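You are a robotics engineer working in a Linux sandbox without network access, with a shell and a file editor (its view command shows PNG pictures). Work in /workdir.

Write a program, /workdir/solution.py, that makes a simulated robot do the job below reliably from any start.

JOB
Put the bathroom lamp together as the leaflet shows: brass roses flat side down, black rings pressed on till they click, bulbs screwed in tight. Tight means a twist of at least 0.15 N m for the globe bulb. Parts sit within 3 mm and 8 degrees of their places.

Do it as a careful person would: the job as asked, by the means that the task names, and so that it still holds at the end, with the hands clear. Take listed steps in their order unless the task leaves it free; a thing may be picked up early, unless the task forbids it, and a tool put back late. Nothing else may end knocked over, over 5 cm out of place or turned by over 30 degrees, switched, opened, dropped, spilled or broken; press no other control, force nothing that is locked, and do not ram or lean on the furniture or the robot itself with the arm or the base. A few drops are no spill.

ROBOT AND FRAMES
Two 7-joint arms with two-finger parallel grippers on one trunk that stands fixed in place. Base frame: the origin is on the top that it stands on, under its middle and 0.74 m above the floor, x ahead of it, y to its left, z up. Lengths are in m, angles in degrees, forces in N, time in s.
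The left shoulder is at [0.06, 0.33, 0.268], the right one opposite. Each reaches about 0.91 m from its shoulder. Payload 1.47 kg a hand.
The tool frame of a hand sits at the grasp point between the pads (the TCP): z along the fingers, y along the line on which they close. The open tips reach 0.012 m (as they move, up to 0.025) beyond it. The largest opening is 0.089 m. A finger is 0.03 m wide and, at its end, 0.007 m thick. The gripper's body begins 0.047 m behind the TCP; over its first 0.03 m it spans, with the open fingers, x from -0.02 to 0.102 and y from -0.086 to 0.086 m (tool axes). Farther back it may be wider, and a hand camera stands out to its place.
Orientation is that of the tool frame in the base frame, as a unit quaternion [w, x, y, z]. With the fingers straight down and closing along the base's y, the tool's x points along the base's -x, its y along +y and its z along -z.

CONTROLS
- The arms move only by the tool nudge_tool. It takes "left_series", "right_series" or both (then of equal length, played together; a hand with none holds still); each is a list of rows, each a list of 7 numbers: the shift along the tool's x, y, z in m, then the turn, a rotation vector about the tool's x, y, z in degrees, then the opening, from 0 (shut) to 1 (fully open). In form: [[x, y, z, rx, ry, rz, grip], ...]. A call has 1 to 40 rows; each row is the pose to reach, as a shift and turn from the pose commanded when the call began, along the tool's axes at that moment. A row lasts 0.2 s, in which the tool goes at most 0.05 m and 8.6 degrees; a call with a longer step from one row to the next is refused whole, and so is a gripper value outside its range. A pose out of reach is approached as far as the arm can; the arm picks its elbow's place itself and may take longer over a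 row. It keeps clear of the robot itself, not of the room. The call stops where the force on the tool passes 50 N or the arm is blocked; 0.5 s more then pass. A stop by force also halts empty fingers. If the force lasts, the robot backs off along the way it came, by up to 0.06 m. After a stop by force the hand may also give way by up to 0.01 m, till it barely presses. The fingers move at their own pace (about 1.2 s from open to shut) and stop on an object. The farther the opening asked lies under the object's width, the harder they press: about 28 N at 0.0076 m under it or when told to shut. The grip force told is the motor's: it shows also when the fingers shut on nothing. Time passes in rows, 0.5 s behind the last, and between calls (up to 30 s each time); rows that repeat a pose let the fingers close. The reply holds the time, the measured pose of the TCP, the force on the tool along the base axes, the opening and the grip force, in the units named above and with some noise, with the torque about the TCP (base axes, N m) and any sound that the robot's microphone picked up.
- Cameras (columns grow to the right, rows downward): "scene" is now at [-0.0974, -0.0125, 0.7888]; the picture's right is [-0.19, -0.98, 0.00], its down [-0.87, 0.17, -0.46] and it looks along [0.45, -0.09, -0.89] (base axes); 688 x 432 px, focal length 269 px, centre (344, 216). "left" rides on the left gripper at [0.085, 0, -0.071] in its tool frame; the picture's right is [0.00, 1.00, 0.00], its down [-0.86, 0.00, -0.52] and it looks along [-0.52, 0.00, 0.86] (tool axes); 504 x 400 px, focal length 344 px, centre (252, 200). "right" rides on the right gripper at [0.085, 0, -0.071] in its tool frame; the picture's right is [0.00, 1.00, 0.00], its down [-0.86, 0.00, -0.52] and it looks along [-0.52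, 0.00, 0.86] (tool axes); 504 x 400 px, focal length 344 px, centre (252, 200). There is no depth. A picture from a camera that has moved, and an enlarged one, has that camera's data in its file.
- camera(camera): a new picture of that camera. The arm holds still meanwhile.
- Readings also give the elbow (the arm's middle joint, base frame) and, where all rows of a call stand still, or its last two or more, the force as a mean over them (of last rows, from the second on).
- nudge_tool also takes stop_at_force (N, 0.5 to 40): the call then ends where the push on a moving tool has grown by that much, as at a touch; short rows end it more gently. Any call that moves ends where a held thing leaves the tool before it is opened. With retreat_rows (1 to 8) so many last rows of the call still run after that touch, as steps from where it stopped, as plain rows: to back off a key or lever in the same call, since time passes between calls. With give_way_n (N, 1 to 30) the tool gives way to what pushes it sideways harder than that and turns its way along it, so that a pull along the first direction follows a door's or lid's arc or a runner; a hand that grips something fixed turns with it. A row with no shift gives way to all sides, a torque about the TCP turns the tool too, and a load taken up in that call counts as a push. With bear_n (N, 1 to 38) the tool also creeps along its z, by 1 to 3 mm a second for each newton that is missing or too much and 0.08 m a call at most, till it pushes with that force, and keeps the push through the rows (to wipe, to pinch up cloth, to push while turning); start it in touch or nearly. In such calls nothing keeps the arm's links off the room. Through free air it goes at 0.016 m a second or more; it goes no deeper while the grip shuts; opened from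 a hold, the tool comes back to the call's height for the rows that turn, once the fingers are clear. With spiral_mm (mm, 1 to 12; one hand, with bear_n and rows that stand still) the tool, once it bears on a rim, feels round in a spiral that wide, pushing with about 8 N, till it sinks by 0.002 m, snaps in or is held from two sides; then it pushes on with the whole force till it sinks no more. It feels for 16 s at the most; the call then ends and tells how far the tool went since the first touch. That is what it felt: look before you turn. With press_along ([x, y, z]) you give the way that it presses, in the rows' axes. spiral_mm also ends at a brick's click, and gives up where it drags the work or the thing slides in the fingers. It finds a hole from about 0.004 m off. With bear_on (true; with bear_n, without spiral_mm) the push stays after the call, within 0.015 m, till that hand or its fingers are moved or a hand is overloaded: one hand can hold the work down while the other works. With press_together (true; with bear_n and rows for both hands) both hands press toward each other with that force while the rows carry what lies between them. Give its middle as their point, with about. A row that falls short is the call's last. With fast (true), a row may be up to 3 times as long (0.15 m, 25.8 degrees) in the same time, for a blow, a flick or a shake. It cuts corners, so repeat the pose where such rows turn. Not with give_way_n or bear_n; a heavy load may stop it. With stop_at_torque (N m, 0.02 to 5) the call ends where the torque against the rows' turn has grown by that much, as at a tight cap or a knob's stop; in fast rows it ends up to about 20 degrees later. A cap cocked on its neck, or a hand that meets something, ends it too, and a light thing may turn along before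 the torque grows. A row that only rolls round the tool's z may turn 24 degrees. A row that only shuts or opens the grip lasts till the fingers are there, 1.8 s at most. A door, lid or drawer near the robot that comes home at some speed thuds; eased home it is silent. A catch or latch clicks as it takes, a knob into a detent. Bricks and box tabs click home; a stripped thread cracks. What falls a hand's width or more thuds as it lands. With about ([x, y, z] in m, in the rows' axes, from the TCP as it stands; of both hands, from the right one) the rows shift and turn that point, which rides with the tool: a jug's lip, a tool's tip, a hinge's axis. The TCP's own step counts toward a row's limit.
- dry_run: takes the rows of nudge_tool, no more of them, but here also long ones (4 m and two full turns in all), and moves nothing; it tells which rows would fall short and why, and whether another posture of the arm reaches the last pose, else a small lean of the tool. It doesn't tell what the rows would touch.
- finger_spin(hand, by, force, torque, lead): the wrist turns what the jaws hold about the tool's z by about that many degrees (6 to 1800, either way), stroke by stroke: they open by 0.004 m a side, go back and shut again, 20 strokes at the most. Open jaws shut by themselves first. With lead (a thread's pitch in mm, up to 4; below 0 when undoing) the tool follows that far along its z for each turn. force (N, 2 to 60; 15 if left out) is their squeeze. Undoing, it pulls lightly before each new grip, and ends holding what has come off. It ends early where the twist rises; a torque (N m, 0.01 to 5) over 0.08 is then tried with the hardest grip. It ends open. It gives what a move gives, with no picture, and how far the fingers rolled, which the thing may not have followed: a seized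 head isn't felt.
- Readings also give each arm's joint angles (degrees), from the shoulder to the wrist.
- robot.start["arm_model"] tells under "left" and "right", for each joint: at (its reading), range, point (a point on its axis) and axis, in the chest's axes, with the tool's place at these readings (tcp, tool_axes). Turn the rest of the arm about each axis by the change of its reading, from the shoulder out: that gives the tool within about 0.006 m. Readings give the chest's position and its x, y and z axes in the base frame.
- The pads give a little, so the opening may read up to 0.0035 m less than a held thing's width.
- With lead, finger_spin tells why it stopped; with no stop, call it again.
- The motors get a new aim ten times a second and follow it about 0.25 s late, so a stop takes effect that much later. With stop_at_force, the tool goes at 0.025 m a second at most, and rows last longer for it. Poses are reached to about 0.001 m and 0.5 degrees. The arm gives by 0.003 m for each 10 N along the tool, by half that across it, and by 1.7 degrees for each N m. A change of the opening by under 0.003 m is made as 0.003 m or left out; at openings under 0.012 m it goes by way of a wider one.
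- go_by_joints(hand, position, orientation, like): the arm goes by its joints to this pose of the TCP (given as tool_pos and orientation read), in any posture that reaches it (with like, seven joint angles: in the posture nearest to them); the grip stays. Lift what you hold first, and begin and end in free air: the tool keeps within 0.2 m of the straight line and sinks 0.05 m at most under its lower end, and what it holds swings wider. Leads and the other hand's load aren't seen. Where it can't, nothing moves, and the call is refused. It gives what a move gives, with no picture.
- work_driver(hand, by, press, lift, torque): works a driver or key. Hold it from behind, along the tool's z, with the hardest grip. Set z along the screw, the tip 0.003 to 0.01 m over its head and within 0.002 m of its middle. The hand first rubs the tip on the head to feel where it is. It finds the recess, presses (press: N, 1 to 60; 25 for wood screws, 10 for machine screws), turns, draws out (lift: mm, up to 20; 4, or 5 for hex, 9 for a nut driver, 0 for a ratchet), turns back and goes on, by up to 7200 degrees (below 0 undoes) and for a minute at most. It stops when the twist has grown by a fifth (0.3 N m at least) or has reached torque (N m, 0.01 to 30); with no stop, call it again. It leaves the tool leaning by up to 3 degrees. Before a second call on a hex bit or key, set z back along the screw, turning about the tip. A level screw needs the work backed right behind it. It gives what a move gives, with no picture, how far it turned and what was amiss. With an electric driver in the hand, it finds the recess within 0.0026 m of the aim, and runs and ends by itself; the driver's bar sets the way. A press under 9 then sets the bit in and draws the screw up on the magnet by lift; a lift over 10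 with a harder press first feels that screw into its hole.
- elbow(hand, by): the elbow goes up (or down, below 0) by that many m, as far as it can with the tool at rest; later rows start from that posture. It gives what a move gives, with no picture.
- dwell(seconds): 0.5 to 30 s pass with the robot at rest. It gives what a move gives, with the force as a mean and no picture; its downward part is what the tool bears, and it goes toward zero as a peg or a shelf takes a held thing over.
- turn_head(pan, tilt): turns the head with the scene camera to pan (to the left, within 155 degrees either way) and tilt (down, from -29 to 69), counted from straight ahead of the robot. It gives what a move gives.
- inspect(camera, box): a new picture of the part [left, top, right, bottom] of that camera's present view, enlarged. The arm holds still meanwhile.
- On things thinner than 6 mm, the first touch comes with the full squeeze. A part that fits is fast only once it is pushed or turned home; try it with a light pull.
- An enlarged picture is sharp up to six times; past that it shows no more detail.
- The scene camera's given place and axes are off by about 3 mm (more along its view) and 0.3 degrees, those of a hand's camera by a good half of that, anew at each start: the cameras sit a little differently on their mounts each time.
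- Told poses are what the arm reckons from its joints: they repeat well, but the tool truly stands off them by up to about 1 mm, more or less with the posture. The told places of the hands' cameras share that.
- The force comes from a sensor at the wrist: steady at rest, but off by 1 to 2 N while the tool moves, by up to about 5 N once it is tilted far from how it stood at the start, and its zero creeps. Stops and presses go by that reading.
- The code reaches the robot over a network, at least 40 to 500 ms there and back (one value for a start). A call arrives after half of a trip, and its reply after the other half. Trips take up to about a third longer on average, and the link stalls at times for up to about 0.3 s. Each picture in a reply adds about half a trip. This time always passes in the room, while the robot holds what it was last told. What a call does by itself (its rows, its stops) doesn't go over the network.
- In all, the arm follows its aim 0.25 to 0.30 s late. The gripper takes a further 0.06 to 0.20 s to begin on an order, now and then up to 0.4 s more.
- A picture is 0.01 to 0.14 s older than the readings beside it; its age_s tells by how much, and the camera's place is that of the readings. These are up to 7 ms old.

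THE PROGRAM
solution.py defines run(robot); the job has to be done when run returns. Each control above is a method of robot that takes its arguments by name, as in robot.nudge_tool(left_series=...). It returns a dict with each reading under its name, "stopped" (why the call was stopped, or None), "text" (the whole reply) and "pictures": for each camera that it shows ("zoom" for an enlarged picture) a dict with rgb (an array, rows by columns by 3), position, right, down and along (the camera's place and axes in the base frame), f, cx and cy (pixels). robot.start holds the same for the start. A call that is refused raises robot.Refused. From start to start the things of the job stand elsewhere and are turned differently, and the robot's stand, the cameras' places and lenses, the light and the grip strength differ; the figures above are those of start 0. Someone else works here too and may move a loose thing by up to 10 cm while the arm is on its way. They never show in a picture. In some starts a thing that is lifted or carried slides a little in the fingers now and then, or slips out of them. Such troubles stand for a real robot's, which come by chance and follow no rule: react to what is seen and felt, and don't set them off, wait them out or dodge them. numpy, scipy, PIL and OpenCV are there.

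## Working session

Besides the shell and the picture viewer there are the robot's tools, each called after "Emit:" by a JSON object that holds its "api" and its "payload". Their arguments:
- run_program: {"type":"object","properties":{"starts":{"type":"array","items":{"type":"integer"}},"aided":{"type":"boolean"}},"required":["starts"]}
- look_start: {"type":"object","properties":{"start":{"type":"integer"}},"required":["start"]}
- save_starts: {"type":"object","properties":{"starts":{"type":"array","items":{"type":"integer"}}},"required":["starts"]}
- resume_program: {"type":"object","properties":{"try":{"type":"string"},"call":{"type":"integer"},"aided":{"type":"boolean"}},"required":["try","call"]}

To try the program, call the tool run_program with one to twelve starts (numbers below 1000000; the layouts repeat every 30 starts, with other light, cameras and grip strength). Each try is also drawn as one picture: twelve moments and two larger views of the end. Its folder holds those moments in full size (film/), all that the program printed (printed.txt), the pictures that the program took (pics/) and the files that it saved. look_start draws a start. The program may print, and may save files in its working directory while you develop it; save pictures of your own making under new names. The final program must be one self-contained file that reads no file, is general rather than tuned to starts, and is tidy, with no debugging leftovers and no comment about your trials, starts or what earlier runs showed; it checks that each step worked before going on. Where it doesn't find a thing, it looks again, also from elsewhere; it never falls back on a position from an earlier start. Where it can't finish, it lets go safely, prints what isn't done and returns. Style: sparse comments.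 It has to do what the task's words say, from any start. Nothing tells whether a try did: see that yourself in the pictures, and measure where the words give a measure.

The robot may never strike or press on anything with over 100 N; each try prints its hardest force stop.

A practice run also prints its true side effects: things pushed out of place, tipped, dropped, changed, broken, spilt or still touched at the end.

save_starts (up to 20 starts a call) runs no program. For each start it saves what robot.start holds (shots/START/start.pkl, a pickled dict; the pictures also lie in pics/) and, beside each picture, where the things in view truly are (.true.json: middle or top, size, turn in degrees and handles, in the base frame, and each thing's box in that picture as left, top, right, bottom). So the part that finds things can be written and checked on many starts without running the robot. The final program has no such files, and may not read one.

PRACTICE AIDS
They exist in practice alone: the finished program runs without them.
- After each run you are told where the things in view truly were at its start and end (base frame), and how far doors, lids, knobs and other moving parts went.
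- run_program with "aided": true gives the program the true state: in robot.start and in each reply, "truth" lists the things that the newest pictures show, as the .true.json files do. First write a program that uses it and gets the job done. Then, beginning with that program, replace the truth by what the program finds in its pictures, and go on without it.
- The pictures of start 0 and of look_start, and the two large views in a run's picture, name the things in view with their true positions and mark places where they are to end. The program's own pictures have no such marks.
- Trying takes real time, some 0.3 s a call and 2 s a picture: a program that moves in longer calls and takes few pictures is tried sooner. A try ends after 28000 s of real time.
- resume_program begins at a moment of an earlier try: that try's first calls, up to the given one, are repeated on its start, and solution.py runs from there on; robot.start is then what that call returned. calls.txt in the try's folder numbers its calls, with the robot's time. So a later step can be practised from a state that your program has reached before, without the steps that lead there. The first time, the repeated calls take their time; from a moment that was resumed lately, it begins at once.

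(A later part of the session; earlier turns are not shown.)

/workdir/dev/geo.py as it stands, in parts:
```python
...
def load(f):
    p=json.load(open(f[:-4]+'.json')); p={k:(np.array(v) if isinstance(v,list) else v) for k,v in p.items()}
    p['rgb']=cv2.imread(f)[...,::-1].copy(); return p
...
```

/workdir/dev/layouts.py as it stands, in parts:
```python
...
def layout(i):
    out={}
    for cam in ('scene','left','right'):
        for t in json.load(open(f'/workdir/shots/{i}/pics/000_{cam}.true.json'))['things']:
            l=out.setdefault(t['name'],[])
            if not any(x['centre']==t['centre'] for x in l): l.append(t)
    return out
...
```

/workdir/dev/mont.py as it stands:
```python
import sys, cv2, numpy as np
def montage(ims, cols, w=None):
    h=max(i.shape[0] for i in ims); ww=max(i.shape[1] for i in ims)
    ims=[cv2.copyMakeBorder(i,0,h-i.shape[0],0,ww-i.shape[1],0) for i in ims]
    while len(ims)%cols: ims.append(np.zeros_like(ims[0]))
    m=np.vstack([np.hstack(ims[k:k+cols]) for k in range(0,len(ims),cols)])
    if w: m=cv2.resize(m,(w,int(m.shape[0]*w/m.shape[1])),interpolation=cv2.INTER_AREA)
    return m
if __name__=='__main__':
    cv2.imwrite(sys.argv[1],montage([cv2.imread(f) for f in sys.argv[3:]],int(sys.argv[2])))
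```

Emit:
{"api": "run_program", "payload": {"starts": [6], "aided": true}}

```text
start 6: the program crashed; ended at 17 s after 10 calls; force stops 0; side effects: none; picture: runs/012_start6/film.png
truly, at the start (base frame, m): lamp bar middle [0.31, -0.091, 0.035], turned -98.0 degrees; lamp rose middle [0.182, 0.15, 0.012], turned -90.0 degrees; fluted sleeve middle [0.182, 0.235, 0.018], turned -90.0 degrees; lamp rose middle [0.27, 0.15, 0.012], turned -90.0 degrees; fluted sleeve middle [0.27, 0.235, 0.018], turned -90.0 degrees; lamp rose middle [0.358, 0.15, 0.012], turned -90.0 degrees; fluted sleeve middle [0.358, 0.235, 0.018], turned -90.0 degrees; locking ring middle [0.214, -0.418, 0.01], turned -86.0 degrees; globe bulb middle [0.219, -0.502, 0.045], turned -86.0 degrees; locking ring middle [0.302, -0.412, 0.01], turned -86.0 degrees; globe bulb middle [0.307, -0.497, 0.045], turned -86.0 degrees; locking ring middle [0.389, -0.407, 0.01], turned -86.0 degrees; globe bulb middle [0.395, -0.491, 0.045], turned -86.0 degrees; bathroom lamp leaflet middle [0.517, -0.12, 0.133], turned -90.0 degrees; blue sleeve tray middle [0.27, 0.19, 0.006], turned -90.0 degrees; blue bulb tray middle [0.304, -0.457, 0.011], turned -86.0 degrees
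truly, at the end (base frame, m): lamp bar middle [0.31, -0.091, 0.035], turned -98.0 degrees; lamp rose middle [0.182, 0.15, 0.012], turned -90.0 degrees; fluted sleeve middle [0.182, 0.235, 0.018], turned -90.0 degrees; lamp rose middle [0.27, 0.15, 0.012], turned -90.0 degrees; fluted sleeve middle [0.27, 0.235, 0.018], turned -90.0 degrees; lamp rose middle [0.358, 0.15, 0.012], turned -90.0 degrees; fluted sleeve middle [0.358, 0.235, 0.018], turned -90.0 degrees; locking ring middle [0.214, -0.418, 0.01], turned -86.0 degrees; globe bulb middle [0.219, -0.502, 0.045], turned -86.0 degrees; locking ring middle [0.302, -0.412, 0.01], turned -86.0 degrees; globe bulb middle [0.307, -0.497, 0.045], turned -86.0 degrees; locking ring middle [0.389, -0.407, 0.01], turned -86.0 degrees; globe bulb middle [0.395, -0.491, 0.045], turned -86.0 degrees; bathroom lamp leaflet middle [0.517, -0.12, 0.133], turned -90.0 degrees; blue sleeve tray middle [0.27, 0.19, 0.006], turned -90.0 degrees; blue bulb tray middle [0.304, -0.457, 0.011], turned -86.0 degrees
Traceback (most recent call last):
  File "solution.py", line 166, in run
    print(a.move(p.at_height(0.25),p,hold=1)); pic=snap(a,'socket',X=S); zoom(a,pic,S,0.022,'socketz',X=S)
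                                                                         ~~~~^^^^^^^^^^^^^^^^^^^^^^^^^^^^^
TypeError: zoom() got multiple values for argument 'X'
```

```bash
cd /workdir; d=$(ls -d runs/*_start6 | tail -1); cat $d/out.txt; python3 dev/mont.py dev/a.png 4 $(ls $d/d0*.png | head -12);  python3 -c "
import cv2; m=cv2.imread('dev/a.png'); cv2.imwrite('dev/a.png',cv2.resize(m,None,fx=.75,fy=.75,interpolation=cv2.INTER_AREA))"
```

```text
True [  25.5   -3.9   16.    99.5    1.    84.1 -138.7]
True [-78.  -14.9  -1.7 110.8  -0.4  84.  100.4]
True [  -3.3  -39.3  -13.4  130.6   11.3   92.8 -103.2] 4.4
True [  -3.3  -39.4  -13.2  130.5   11.    92.9 -103. ] 9.6
True [  30.2    4.6   11.9   90.2   12.4  100.4 -137. ]
True
```

View /workdir/dev/a.png

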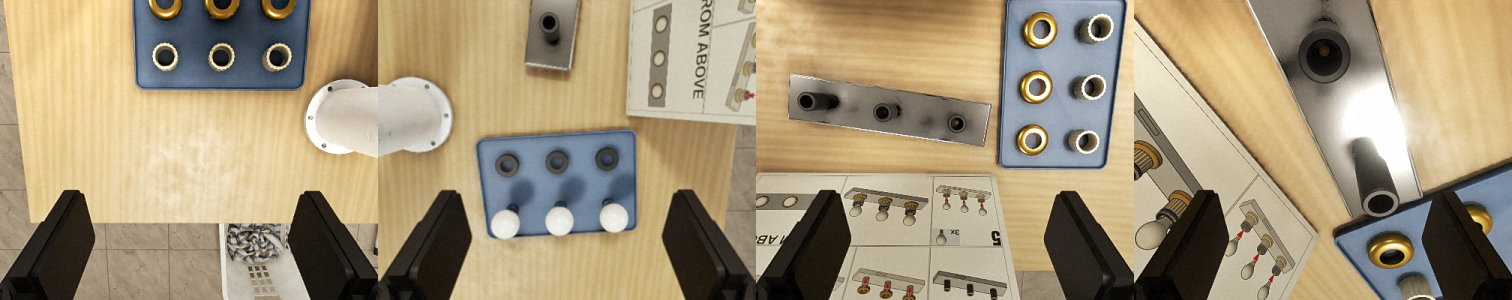

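```bash
cd /workdir && ls dev runs && cat dev/p_head.py dev/p_arm.py dev/harness.py dev/e8.py
```

```text
dev:
a.png
b.png
e1.py
e2.py
e3.py
e4.py
e5.py
e6.py
e7.py
e8.py
geo.py
harness.py
layouts.py
lib0.py
m0.png
m12.png
m18.png
m24.png
m30.png
m6.png
mont.py
p_arm.py
p_head.py
survey.py
survey.txt

runs:
002_start1
004_start7
005_start0
006_start17
007_start17
008_start17
009_start17
010_start17
012_start6
"""Assembles the bathroom lamp: roses, sleeves, locking rings, then bulbs.

Everything is located with the hand cameras, by fitting the round edges of the parts.
"""
from dataclasses import dataclass

import cv2
import numpy as np
from scipy.spatial.transform import Rotation

UP = np.array([0.0, 0.0, 1.0])
FULL_OPENING = 0.0888
CAMERA_MOUNT = np.array([0.085, 0.0, -0.071])


def turn_about(axis, degrees):
    return Rotation.from_euler(axis, degrees, degrees=True).as_matrix()


def tip_reach(width):
    """How far the fingertips reach past the TCP at this opening."""
    side = 0.0355 - (FULL_OPENING - width) / 2
    return np.sqrt(0.055 ** 2 - side ** 2) - 0.030


@dataclass
class Pose:
    """A TCP place with the fingers down, leaning about the closing axis (positive: camera up)."""
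    pos: np.ndarray
    yaw: float
    lean: float = 0.0

    @property
    def rot(self):
        return turn_about("z", self.yaw) @ turn_about("y", self.lean) @ np.diag([-1.0, 1.0, -1.0])

    def shifted(self, by):
        return Pose(self.pos + by, self.yaw, self.lean)

    def at_height(self, z):
        return self.shifted((z - self.pos[2]) * UP)

    def towards(self, other, part):
        return Pose(self.pos + part * (other.pos - self.pos), self.yaw + part * (other.yaw - self.yaw),
                    self.lean + part * (other.lean - self.lean))


class Arm:
    def __init__(self, robot, name):
        self.robot, self.name = robot, name
        self.side = 1 if name == "left" else -1
        self.shoulder = np.array([0.06, 0.33 * self.side])
        self.mount_error = np.zeros(3)
        self.reply = robot.start
        self.opening = FULL_OPENING
        self.pose = Pose(np.zeros(3), 0.0)
        self.resync()

    def read(self, what):
        return np.array(self.reply[f"{self.name}_{what}"], float)

    def measured(self):
        w, x, y, z = self.read("orientation")
        return self.read("tool_pos"), Rotation.from_quat([x, y, z, w]).as_matrix()

    def resync(self):
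        pos, self.rot = self.measured()
        yaw = np.degrees(np.arctan2(-self.rot[0, 1], self.rot[1, 1]))
        yaw += 360 * round((self.pose.yaw - yaw) / 360)
        self.pose = Pose(pos, yaw, np.degrees(np.arctan2(self.rot[2, 0], -self.rot[2, 2])))

    def bearing(self, place):
        """The direction (degrees) and distance of a place from the shoulder."""
        dx, dy = place[:2] - self.shoulder
        return np.degrees(np.arctan2(dy, dx)), np.hypot(dx, dy)

    def row(self, pose):
        shift = self.rot.T @ (pose.pos - self.pose.pos)
        turn = Rotation.from_matrix(self.rot.T @ pose.rot).as_rotvec(degrees=True)
        return [float(v) for v in (*shift, *turn, np.clip(self.opening / FULL_OPENING, 0, 1))]

    def steps(self, path, step, turn=8.0):
        poses, last = [], self.pose
        for goal in path:
            angle = np.hypot(goal.yaw - last.yaw, goal.lean - last.lean)
            count = int(np.ceil(max(np.linalg.norm(goal.pos - last.pos) / step, angle / turn, 1)))
            poses += [last.towards(goal, k / count) for k in range(1, count + 1)]
            last = goal
        return poses

    def move(self, *path, step=0.04, hold=0, **options):
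        """Follows the path; tells whether its end was reached without a stop."""
        poses = self.steps(path, step) + [path[-1]] * hold
        while poses:
            count = 1
            while count < min(len(poses), 40) and abs(poses[count].yaw - self.pose.yaw) < 150:
                count += 1
            batch, poses = poses[:count], poses[count:]
            self.reply = self.robot.nudge_tool(**{f"{self.name}_series": [self.row(p) for p in batch]}, **options)
            if not self.arrived(batch[-1]):
                return False
        return True

    def arrived(self, goal):
        self.pose, self.rot = goal, goal.rot
        pos, rot = self.measured()
        give = 0.0005 * np.linalg.norm(self.read("ft_force"))
        miss = np.linalg.norm(pos - goal.pos) - give
        twist = np.degrees(Rotation.from_matrix(rot.T @ goal.rot).magnitude())
        if self.reply["stopped"] or miss > 0.0025 or twist > 1.5:
            self.resync()
        return not self.reply["stopped"] and miss < 0.008 and twist < 4

    def can_follow(self, *path):
        rows = [self.row(p) for p in self.steps(path, 1.0, 60.0)]
        return "every row is in reach" in self.robot.dry_run(**{f"{self.name}_series": rows})["text"]

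    def grip(self, opening):
        self.opening = opening
        return self.move(self.pose)

    def swing_to(self, pose):
        """Goes there by the joints, in the plain elbow-up posture."""
        bearing, _ = self.bearing(pose.pos)
        like = [-self.side * bearing, -35, 0, 130, 0, 80, self.side * (pose.yaw - bearing) - 180]
        x, y, z, w = Rotation.from_matrix(pose.rot).as_quat()
        self.reply = self.robot.go_by_joints(hand=self.name, position=[float(v) for v in pose.pos],
                                             orientation=[float(v) for v in (w, x, y, z)],
                                             like=[float(v) for v in like])
        return self.arrived(pose)

# ---- dev harness
import pickle, time
LOG=[]
def dev_save(arm, tag, pic, **kw):
    n=len(LOG)
    cv2.imwrite(f'd{n:03d}_{tag}.png', pic['rgb'][...,::-1])
    pos,rot=arm.measured()
    LOG.append(dict(file=f'd{n:03d}_{tag}.png',tag=tag,arm=arm.name,pos=pos,rot=rot,width=float(arm.read('width')),truth=arm.reply.get('truth'),pic={k:v for k,v in pic.items() if k!='rgb'},**kw))
    pickle.dump(LOG,open('log.pkl','wb'))
def things(r,name): return [t for t in r['truth'] if t['name']==name]
def snap(a,tag,**kw):
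    r=a.robot.camera(camera=a.name); a.reply={**a.reply,**r}; pic=r['pictures'][a.name]; dev_save(a,tag,pic,**kw); return pic
def zoom(a,pic,X,half,tag,**kw):
    d=np.array(X)-pic['position']; z=d@pic['along']
    u=pic['cx']+pic['f']*(d@pic['right'])/z; v=pic['cy']+pic['f']*(d@pic['down'])/z
    h=pic['f']*half/z
    a.reply={**a.reply,**a.robot.inspect(camera=a.name,box=[int(max(0,u-1.26*h)),int(max(0,v-h)),int(min(504,u+1.26*h)),int(min(400,v+h))])}
    dev_save(a,tag,a.reply['pictures']['zoom'],**kw)
def over(xy,h,yaw,lean=20):
    p=Pose(np.zeros(3),yaw,lean); return p.shifted(np.array([*xy,h])-p.rot@CAMERA_MOUNT)
def run(robot):
    import sys; sys.stdout=open('out.txt','w',buffering=1)
    t0=time.time()
    L,R=Arm(robot,'left'),Arm(robot,'right')
    for a in (L,R):
        p=a.pose.pos.copy(); p[2]=0.36; p[0]=min(p[0],0.40)
        print(a.move(Pose(p,0.0)), a.read('joint angles'))
    for a in (L,R):
        print(a.swing_to(over((0.32,0.30*a.side),0.45,90*a.side)), a.read('joint angles'), a.reply['clock'])
        snap(a,'survey')
    print(L.move(over((0.29,0.0),0.45,0),hold=1), L.read('joint angles')); snap(L,'survey')
    bar=things(L.reply,'lamp bar')[0]; S=np.array([*bar['centre'][:2],0.07])
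    for a,name in ((L,'fluted sleeve'),(R,'locking ring')):
        p=Pose(np.zeros(3),60*a.side); p=p.shifted(S-p.rot@[0.055,0,0.07])
        print(a.move(p.at_height(0.25),p,hold=1)); pic=snap(a,'socket',X=S); zoom(a,pic,S,0.022,'socketz',X=S)
        t=sorted(things(a.reply,name),key=lambda t:t['centre'][0])[1]; X=np.array([*t['centre'][:2],t['foot_top_z'][1]])
        az,_=a.bearing(X)
        p=Pose(X+0.08*UP,az+60*a.side)
        print(a.move(a.pose.at_height(0.18),p.at_height(0.18),p,hold=1)); pic=snap(a,'cal',X=X); zoom(a,pic,X,0.028,'calz',X=X)
        p=Pose(p.pos,p.yaw+180*a.side)
        print(a.move(p,hold=1),a.read('joint angles')); pic=snap(a,'cal',X=X); zoom(a,pic,X,0.028,'calz',X=X)
        print(a.move(Pose(np.array([0.27,0.54*a.side,0.3]),110*a.side)),a.read('joint angles'))
    print('real',time.time()-t0)
```

```bash
cd /workdir && cat dev/geo.py dev/mont.py dev/layouts.py; ls shots/0 shots/0/pics; ls runs/012_start6 | head -50
```

```text
import json, cv2, numpy as np
def load(f):
    p=json.load(open(f[:-4]+'.json')); p={k:(np.array(v) if isinstance(v,list) else v) for k,v in p.items()}
    p['rgb']=cv2.imread(f)[...,::-1].copy(); return p
def proj(p,X):
    d=np.asarray(X)-p['position']; z=d@p['along']
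    return np.stack([p['cx']+p['f']*(d@p['right'])/z, p['cy']+p['f']*(d@p['down'])/z],-1)
def rect(p,c,half,res):
    g=np.arange(-half,half+1e-9,res)
    X=np.stack([c[0]-g[:,None]+0*g[None],c[1]-g[None]+0*g[:,None],c[2]+0*g[None]+0*g[:,None]],-1)
    uv=(proj(p,X)-0.5).astype(np.float32)
    return cv2.remap(p['rgb'],uv[...,0],uv[...,1],cv2.INTER_CUBIC)
def gam(im,g=0.5): return (255*(im/255.)**g).astype(np.uint8)
def grid(im,half,res,step=0.005):
    im=im.copy(); n=im.shape[0]
    k=-int(half/step)
    while k*step<=half:
        v=int(round((half+k*step)/res)); m=n//2
        cv2.line(im,(v,m-4),(v,m+4),(0,255,0),1); cv2.line(im,(m-4,v),(m+4,v),(0,255,0),1); k+=1
    return im
import sys, cv2, numpy as np
def montage(ims, cols, w=None):
    h=max(i.shape[0] for i in ims); ww=max(i.shape[1] for i in ims)
    ims=[cv2.copyMakeBorder(i,0,h-i.shape[0],0,ww-i.shape[1],0) for i in ims]
    while len(ims)%cols: ims.append(np.zeros_like(ims[0]))
    m=np.vstack([np.hstack(ims[k:k+cols]) for k in range(0,len(ims),cols)])
    if w: m=cv2.resize(m,(w,int(m.shape[0]*w/m.shape[1])),interpolation=cv2.INTER_AREA)
    return m
if __name__=='__main__':
    cv2.imwrite(sys.argv[1],montage([cv2.imread(f) for f in sys.argv[3:]],int(sys.argv[2])))
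import json, numpy as np
def layout(i):
    out={}
    for cam in ('scene','left','right'):
        for t in json.load(open(f'/workdir/shots/{i}/pics/000_{cam}.true.json'))['things']:
            l=out.setdefault(t['name'],[])
            if not any(x['centre']==t['centre'] for x in l): l.append(t)
    return out
if __name__=='__main__':
  for i in range(30):
    d=layout(i); s=f'{i:2d} '
    for n in ('lamp rose','fluted sleeve','locking ring','globe bulb'):
        c=min((np.array(t['centre'][:2]) for t in d[n]),key=lambda c:c[0])
        sg=np.sign(c[1])
        own=np.hypot(c[0]-.06,c[1]-.33*sg); oth=np.hypot(c[0]-.06,c[1]+.33*sg)
        s+=f"| {n[-6:]} {c[0]:.3f} {c[1]:+.3f} {own:.3f}{'*' if own<0.17 else ' '}{oth:.3f} "
    b=d['lamp bar'][0]; u=np.array([np.cos(np.radians(b['yaw'])),np.sin(np.radians(b['yaw']))])
    S=[np.array(b['centre'][:2])+k*.11*u for k in(-1,1)]
    lf=d['bathroom lamp leaflet'][0]['centre'][0]-0.0965
    print(s,'| sock xmin %.3f gap %.3f'%(min(c[0] for c in S), lf-max(c[0] for c in S)), 'ymax %.2f'%max(abs(c[1]) for c in S))
shots/0:
pics
start.pkl

shots/0/pics:
000_left.json
000_left.png
000_left.true.json
000_right.json
000_right.png
000_right.true.json
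000_scene.json
000_scene.png
000_scene.true.json
calls.txt
d000_survey.png
d001_survey.png
d002_survey.png
d003_socket.png
film
film.png
log.pkl
out.txt
pics
printed.txt
solution.py
```

```bash
cd /workdir && python3 dev/layouts.py; python3 dev/mont.py dev/a.png 2 runs/012_start6/d00*.png; cat runs/012_start6/out.txt
```

```text
 0 | p rose 0.187 +0.274 0.139*0.617 | sleeve 0.185 +0.359 0.128*0.700 | g ring 0.187 -0.321 0.127*0.663 | e bulb 0.193 -0.406 0.153*0.748  | sock xmin 0.260 gap 0.120 ymax 0.14
 1 | p rose 0.267 +0.316 0.207 0.678 | sleeve 0.253 +0.400 0.205 0.755 | g ring 0.237 -0.254 0.193 0.610 | e bulb 0.225 -0.338 0.165*0.688  | sock xmin 0.320 gap 0.128 ymax 0.15
 2 | p rose 0.263 +0.387 0.211 0.745 | sleeve 0.269 +0.472 0.253 0.829 | g ring 0.237 -0.215 0.211 0.573 | e bulb 0.241 -0.300 0.183 0.655  | sock xmin 0.309 gap 0.112 ymax 0.20
 3 | p rose 0.192 +0.165 0.211 0.512 | sleeve 0.183 +0.250 0.147*0.593 | g ring 0.188 -0.401 0.146*0.742 | e bulb 0.192 -0.485 0.204 0.826  | sock xmin 0.237 gap 0.091 ymax 0.23
 4 | p rose 0.199 +0.210 0.184 0.558 | sleeve 0.196 +0.295 0.140*0.640 | g ring 0.219 -0.366 0.163*0.714 | e bulb 0.217 -0.451 0.198 0.797  | sock xmin 0.253 gap 0.078 ymax 0.19
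 5 | p rose 0.215 +0.271 0.166*0.621 | sleeve 0.204 +0.355 0.146*0.700 | g ring 0.192 -0.314 0.133*0.657 | e bulb 0.191 -0.399 0.148*0.741  | sock xmin 0.183 gap 0.085 ymax 0.09
 6 | p rose 0.182 +0.150 0.217 0.495 | sleeve 0.182 +0.235 0.155*0.578 | g ring 0.214 -0.418 0.177 0.764 | e bulb 0.219 -0.502 0.234 0.847  | sock xmin 0.295 gap 0.095 ymax 0.20
 7 | p rose 0.291 +0.389 0.238 0.755 | sleeve 0.296 +0.474 0.276 0.838 | g ring 0.302 -0.200 0.275 0.583 | e bulb 0.296 -0.284 0.240 0.658  | sock xmin 0.319 gap 0.082 ymax 0.19
 8 | p rose 0.300 +0.257 0.251 0.634 | sleeve 0.298 +0.342 0.238 0.713 | g ring 0.293 -0.301 0.235 0.673 | e bulb 0.294 -0.386 0.241 0.753  | sock xmin 0.256 gap 0.080 ymax 0.06
 9 | p rose 0.199 +0.339 0.139*0.683 | sleeve 0.203 +0.424 0.171 0.767 | g ring 0.219 -0.259 0.174 0.610 | e bulb 0.214 -0.344 0.155*0.691  | sock xmin 0.177 gap 0.087 ymax 0.13
10 | p rose 0.315 +0.279 0.260 0.660 | sleeve 0.317 +0.364 0.259 0.740 | g ring 0.315 -0.299 0.257 0.679 | e bulb 0.312 -0.384 0.258 0.757  | sock xmin 0.252 gap 0.088 ymax 0.08
11 | p rose 0.320 +0.222 0.282 0.610 | sleeve 0.309 +0.307 0.250 0.684 | g ring 0.284 -0.349 0.225 0.715 | e bulb 0.286 -0.434 0.249 0.797  | sock xmin 0.347 gap 0.113 ymax 0.20
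12 | p rose 0.285 +0.396 0.234 0.760 | sleeve 0.298 +0.480 0.281 0.844 | g ring 0.282 -0.185 0.265 0.561 | e bulb 0.282 -0.270 0.230 0.640  | sock xmin 0.260 gap 0.083 ymax 0.18
13 | p rose 0.197 +0.271 0.149*0.616 | sleeve 0.199 +0.356 0.141*0.700 | g ring 0.185 -0.299 0.129*0.641 | e bulb 0.178 -0.383 0.129*0.723  | sock xmin 0.260 gap 0.100 ymax 0.12
14 | p rose 0.250 +0.275 0.198 0.634 | sleeve 0.340 +0.358 0.281 0.743 | g ring 0.232 -0.285 0.178 0.639 | e bulb 0.232 -0.370 0.177 0.721  | sock xmin 0.304 gap 0.125 ymax 0.12
15 | p rose 0.205 +0.312 0.146*0.658 | sleeve 0.195 +0.396 0.150*0.738 | g ring 0.275 -0.256 0.227 0.624 | e bulb 0.187 -0.342 0.128*0.684  | sock xmin 0.250 gap 0.159 ymax 0.14
16 | p rose 0.297 +0.210 0.266 0.590 | sleeve 0.292 +0.295 0.235 0.667 | g ring 0.287 -0.380 0.232 0.745 | e bulb 0.301 -0.464 0.276 0.830  | sock xmin 0.409 gap 0.085 ymax 0.15
17 | p rose 0.293 +0.285 0.237 0.658 | sleeve 0.297 +0.370 0.240 0.739 | g ring 0.309 -0.318 0.249 0.694 | e bulb 0.311 -0.403 0.261 0.775  | sock xmin 0.373 gap 0.106 ymax 0.15
18 | p rose 0.182 +0.350 0.124*0.691 | sleeve 0.182 +0.435 0.161*0.775 | g ring 0.185 -0.210 0.173 0.554 | e bulb 0.188 -0.294 0.133*0.637  | sock xmin 0.185 gap 0.109 ymax 0.16
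19 | p rose 0.272 +0.269 0.221 0.635 | sleeve 0.261 +0.353 0.202 0.712 | g ring 0.252 -0.301 0.194 0.660 | e bulb 0.251 -0.386 0.199 0.741  | sock xmin 0.216 gap 0.094 ymax 0.10
20 | p rose 0.234 +0.317 0.174 0.670 | sleeve 0.218 +0.400 0.173 0.747 | g ring 0.232 -0.245 0.192 0.600 | e bulb 0.227 -0.330 0.167*0.681  | sock xmin 0.363 gap 0.100 ymax 0.12
21 | p rose 0.219 +0.317 0.160*0.666 | sleeve 0.211 +0.401 0.167*0.746 | g ring 0.203 -0.251 0.163*0.598 | e bulb 0.289 -0.338 0.229 0.706  | sock xmin 0.278 gap 0.135 ymax 0.12
22 | p rose 0.184 +0.290 0.130*0.632 | sleeve 0.194 +0.374 0.141*0.717 | g ring 0.212 -0.314 0.153*0.662 | e bulb 0.207 -0.399 0.162*0.744  | sock xmin 0.155 gap 0.090 ymax 0.07
23 | p rose 0.190 +0.278 0.140*0.622 | sleeve 0.196 +0.363 0.140*0.706 | g ring 0.184 -0.301 0.127*0.643 | e bulb 0.187 -0.385 0.138*0.726  | sock xmin 0.238 gap 0.163 ymax 0.15
24 | p rose 0.261 +0.317 0.201 0.678 | sleeve 0.250 +0.402 0.203 0.756 | g ring 0.253 -0.259 0.206 0.620 | e bulb 0.342 -0.344 0.282 0.731  | sock xmin 0.236 gap 0.105 ymax 0.13
25 | p rose 0.196 +0.227 0.171 0.573 | sleeve 0.198 +0.312 0.139*0.657 | g ring 0.184 -0.377 0.133*0.718 | e bulb 0.195 -0.462 0.189 0.803  | sock xmin 0.249 gap 0.088 ymax 0.17
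26 | p rose 0.208 +0.258 0.165*0.606 | sleeve 0.207 +0.343 0.148*0.689 | g ring 0.275 -0.314 0.216 0.679 | e bulb 0.266 -0.399 0.217 0.758  | sock xmin 0.288 gap 0.079 ymax 0.12
27 | p rose 0.257 +0.162 0.259 0.530 | sleeve 0.248 +0.247 0.206 0.607 | g ring 0.235 -0.423 0.198 0.773 | e bulb 0.245 -0.507 0.256 0.857  | sock xmin 0.341 gap 0.129 ymax 0.20
28 | p rose 0.299 +0.265 0.248 0.641 | sleeve 0.298 +0.350 0.239 0.720 | g ring 0.283 -0.327 0.223 0.694 | e bulb 0.295 -0.411 0.249 0.777  | sock xmin 0.307 gap 0.117 ymax 0.15
29 | p rose 0.199 +0.383 0.149*0.726 | sleeve 0.203 +0.468 0.199 0.811 | g ring 0.221 -0.216 0.197 0.569 | e bulb 0.220 -0.301 0.163*0.651  | sock xmin 0.146 gap 0.080 ymax 0.19
True [  25.5   -3.9   16.    99.5    1.    84.1 -138.7]
True [-78.  -14.9  -1.7 110.8  -0.4  84.  100.4]
True [  -3.3  -39.3  -13.4  130.6   11.3   92.8 -103.2] 4.4
True [  -3.3  -39.4  -13.2  130.5   11.    92.9 -103. ] 9.6
True [  30.2    4.6   11.9   90.2   12.4  100.4 -137. ]
True
```

View /workdir/dev/a.png

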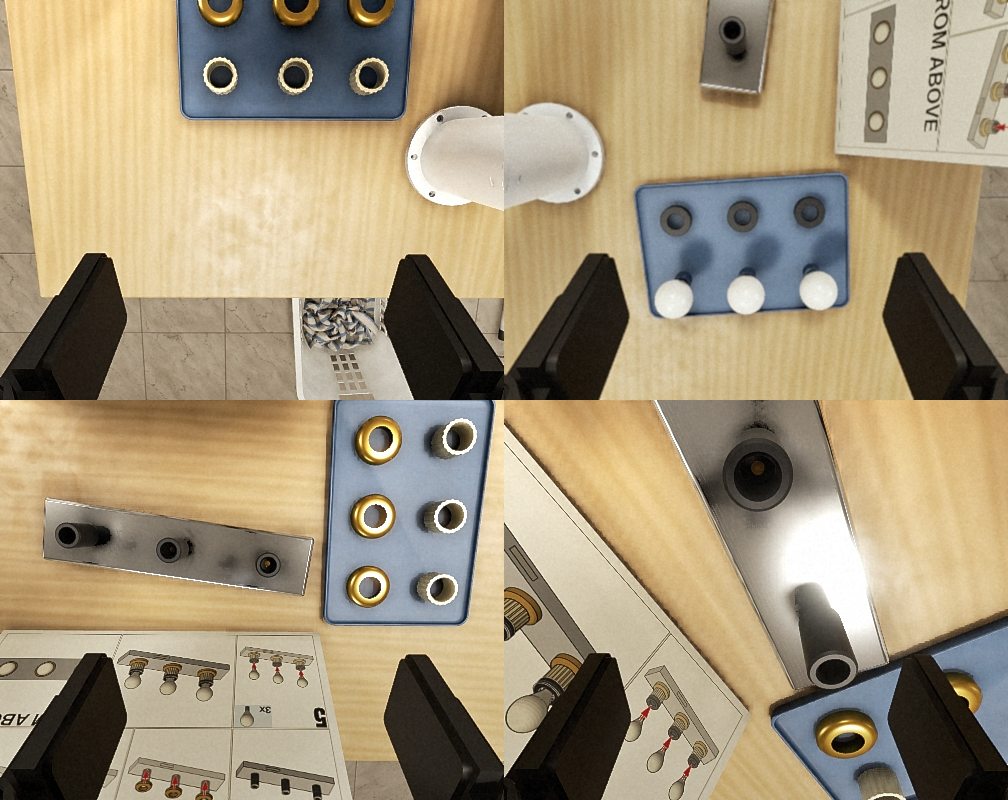

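```bash
cd /workdir && python3 - <<'E'
import json
d=json.load(open('shots/6/pics/000_scene.true.json'))
print(d.keys())
seen=set()
for t in d['things']:
    if t['name'] not in seen: print(t); seen.add(t['name'])
import sys; sys.path.insert(0,'dev')
from layouts import layout
import numpy as np
for i in range(30):
    d=layout(i); lf=d['bathroom lamp leaflet'][0]
    f=lambda n:max((t['centre'] for t in d[n]),key=lambda c:c[0])
    a,b=f('lamp rose'),f('locking ring')
    print(i,lf['centre'][:2],lf['yaw'],'front %.3f'%(lf['centre'][0]-.0965),'rose dx %.3f dy %.3f'%(a[0]-lf['centre'][0]+.0965,a[1]-lf['centre'][1]-.21),'ring dx %.3f dy %.3f'%(b[0]-lf['centre'][0]+.0965,lf['centre'][1]-.21-b[1]))
E
```

```text
dict_keys(['time_s', 'things'])
{'name': 'lamp bar', 'centre': [0.31, -0.091, 0.035], 'size': [0.33, 0.076, 0.07], 'yaw': -98.0, 'tilt': 0, 'foot_top_z': [0.0, 0.07], 'box': [273, 177, 453, 259]}
{'name': 'lamp rose', 'centre': [0.182, 0.15, 0.012], 'size': [0.052, 0.052, 0.013], 'yaw': -90.0, 'tilt': 0, 'foot_top_z': [0.005, 0.018], 'box': [253, 315, 285, 347]}
{'name': 'fluted sleeve', 'centre': [0.182, 0.235, 0.018], 'size': [0.038, 0.038, 0.026], 'yaw': -90.0, 'tilt': 0, 'foot_top_z': [0.005, 0.031], 'box': [211, 336, 234, 362]}
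{'name': 'locking ring', 'centre': [0.214, -0.418, 0.01], 'size': [0.04, 0.04, 0.01], 'yaw': -86.0, 'tilt': 0, 'foot_top_z': [0.005, 0.016], 'box': [528, 187, 547, 205]}
{'name': 'globe bulb', 'centre': [0.219, -0.502, 0.045], 'size': [0.045, 0.045, 0.08], 'yaw': -86.0, 'tilt': 0, 'foot_top_z': [0.005, 0.085]}
{'name': 'bathroom lamp leaflet', 'centre': [0.517, -0.12, 0.133], 'size': [0.42, 0.193, 0.265], 'yaw': -90.0, 'tilt': 0, 'foot_top_z': [0.0, 0.265], 'box': [200, 0, 445, 208]}
{'name': 'blue sleeve tray', 'centre': [0.27, 0.19, 0.006], 'size': [0.19, 0.28, 0.011], 'yaw': -90.0, 'tilt': 0, 'foot_top_z': [0.0, 0.011], 'box': [155, 214, 309, 380]}
{'name': 'blue bulb tray', 'centre': [0.304, -0.457, 0.011], 'size': [0.19, 0.28, 0.021], 'yaw': -86.0, 'tilt': 0, 'foot_top_z': [0.0, 0.021], 'box': [453, 91, 559, 226]}
0 [0.492, -0.012] -89.0 front 0.395 rose dx -0.033 dy 0.080 ring dx -0.034 dy 0.087
1 [0.567, 0.03] -90.0 front 0.470 rose dx -0.029 dy 0.105 ring dx -0.059 dy 0.098
2 [0.552, 0.078] -88.0 front 0.456 rose dx -0.018 dy 0.087 ring dx -0.043 dy 0.076
3 [0.517, -0.12] -90.0 front 0.420 rose dx -0.054 dy 0.092 ring dx -0.057 dy 0.063
4 [0.506, -0.072] -90.0 front 0.409 rose dx -0.035 dy 0.079 ring dx -0.014 dy 0.088
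5 [0.517, -0.02] -90.0 front 0.420 rose dx -0.032 dy 0.103 ring dx -0.053 dy 0.085
6 [0.517, -0.12] -90.0 front 0.420 rose dx -0.063 dy 0.060 ring dx -0.032 dy 0.077
7 [0.617, 0.08] -90.0 front 0.520 rose dx -0.054 dy 0.089 ring dx -0.044 dy 0.082
8 [0.617, -0.02] -90.0 front 0.520 rose dx -0.045 dy 0.071 ring dx -0.052 dy 0.069
9 [0.513, 0.028] -91.0 front 0.416 rose dx -0.042 dy 0.092 ring dx -0.021 dy 0.088
10 [0.619, -0.014] -90.0 front 0.522 rose dx -0.032 dy 0.079 ring dx -0.032 dy 0.082
11 [0.617, -0.07] -90.0 front 0.520 rose dx -0.026 dy 0.104 ring dx -0.060 dy 0.064
12 [0.617, 0.08] -90.0 front 0.520 rose dx -0.061 dy 0.079 ring dx -0.062 dy 0.055
13 [0.517, -0.02] -90.0 front 0.420 rose dx -0.048 dy 0.076 ring dx -0.061 dy 0.082
14 [0.567, -0.02] -90.0 front 0.470 rose dx -0.044 dy 0.080 ring dx -0.062 dy 0.055
15 [0.517, 0.03] -90.0 front 0.420 rose dx -0.041 dy 0.091 ring dx -0.058 dy 0.075
16 [0.617, -0.07] -90.0 front 0.520 rose dx -0.048 dy 0.081 ring dx -0.060 dy 0.072
17 [0.61, -0.02] -92.0 front 0.513 rose dx -0.045 dy 0.087 ring dx -0.028 dy 0.084
18 [0.517, 0.08] -90.0 front 0.420 rose dx -0.063 dy 0.060 ring dx -0.060 dy 0.073
19 [0.567, -0.02] -90.0 front 0.470 rose dx -0.023 dy 0.102 ring dx -0.042 dy 0.073
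20 [0.567, 0.03] -90.0 front 0.470 rose dx -0.063 dy 0.111 ring dx -0.062 dy 0.075
21 [0.517, 0.03] -90.0 front 0.420 rose dx -0.026 dy 0.093 ring dx -0.042 dy 0.075
22 [0.517, -0.02] -90.0 front 0.420 rose dx -0.062 dy 0.079 ring dx -0.033 dy 0.093
23 [0.517, -0.02] -90.0 front 0.420 rose dx -0.055 dy 0.077 ring dx -0.061 dy 0.065
24 [0.567, 0.03] -90.0 front 0.470 rose dx -0.034 dy 0.101 ring dx -0.041 dy 0.078
25 [0.498, -0.067] -87.0 front 0.401 rose dx -0.029 dy 0.081 ring dx -0.043 dy 0.078
26 [0.517, -0.02] -90.0 front 0.420 rose dx -0.037 dy 0.070 ring dx -0.059 dy 0.093
27 [0.567, -0.12] -90.0 front 0.470 rose dx -0.038 dy 0.092 ring dx -0.060 dy 0.073
28 [0.617, -0.02] -90.0 front 0.520 rose dx -0.046 dy 0.077 ring dx -0.063 dy 0.072
29 [0.517, 0.08] -90.0 front 0.420 rose dx -0.046 dy 0.086 ring dx -0.023 dy 0.090
```

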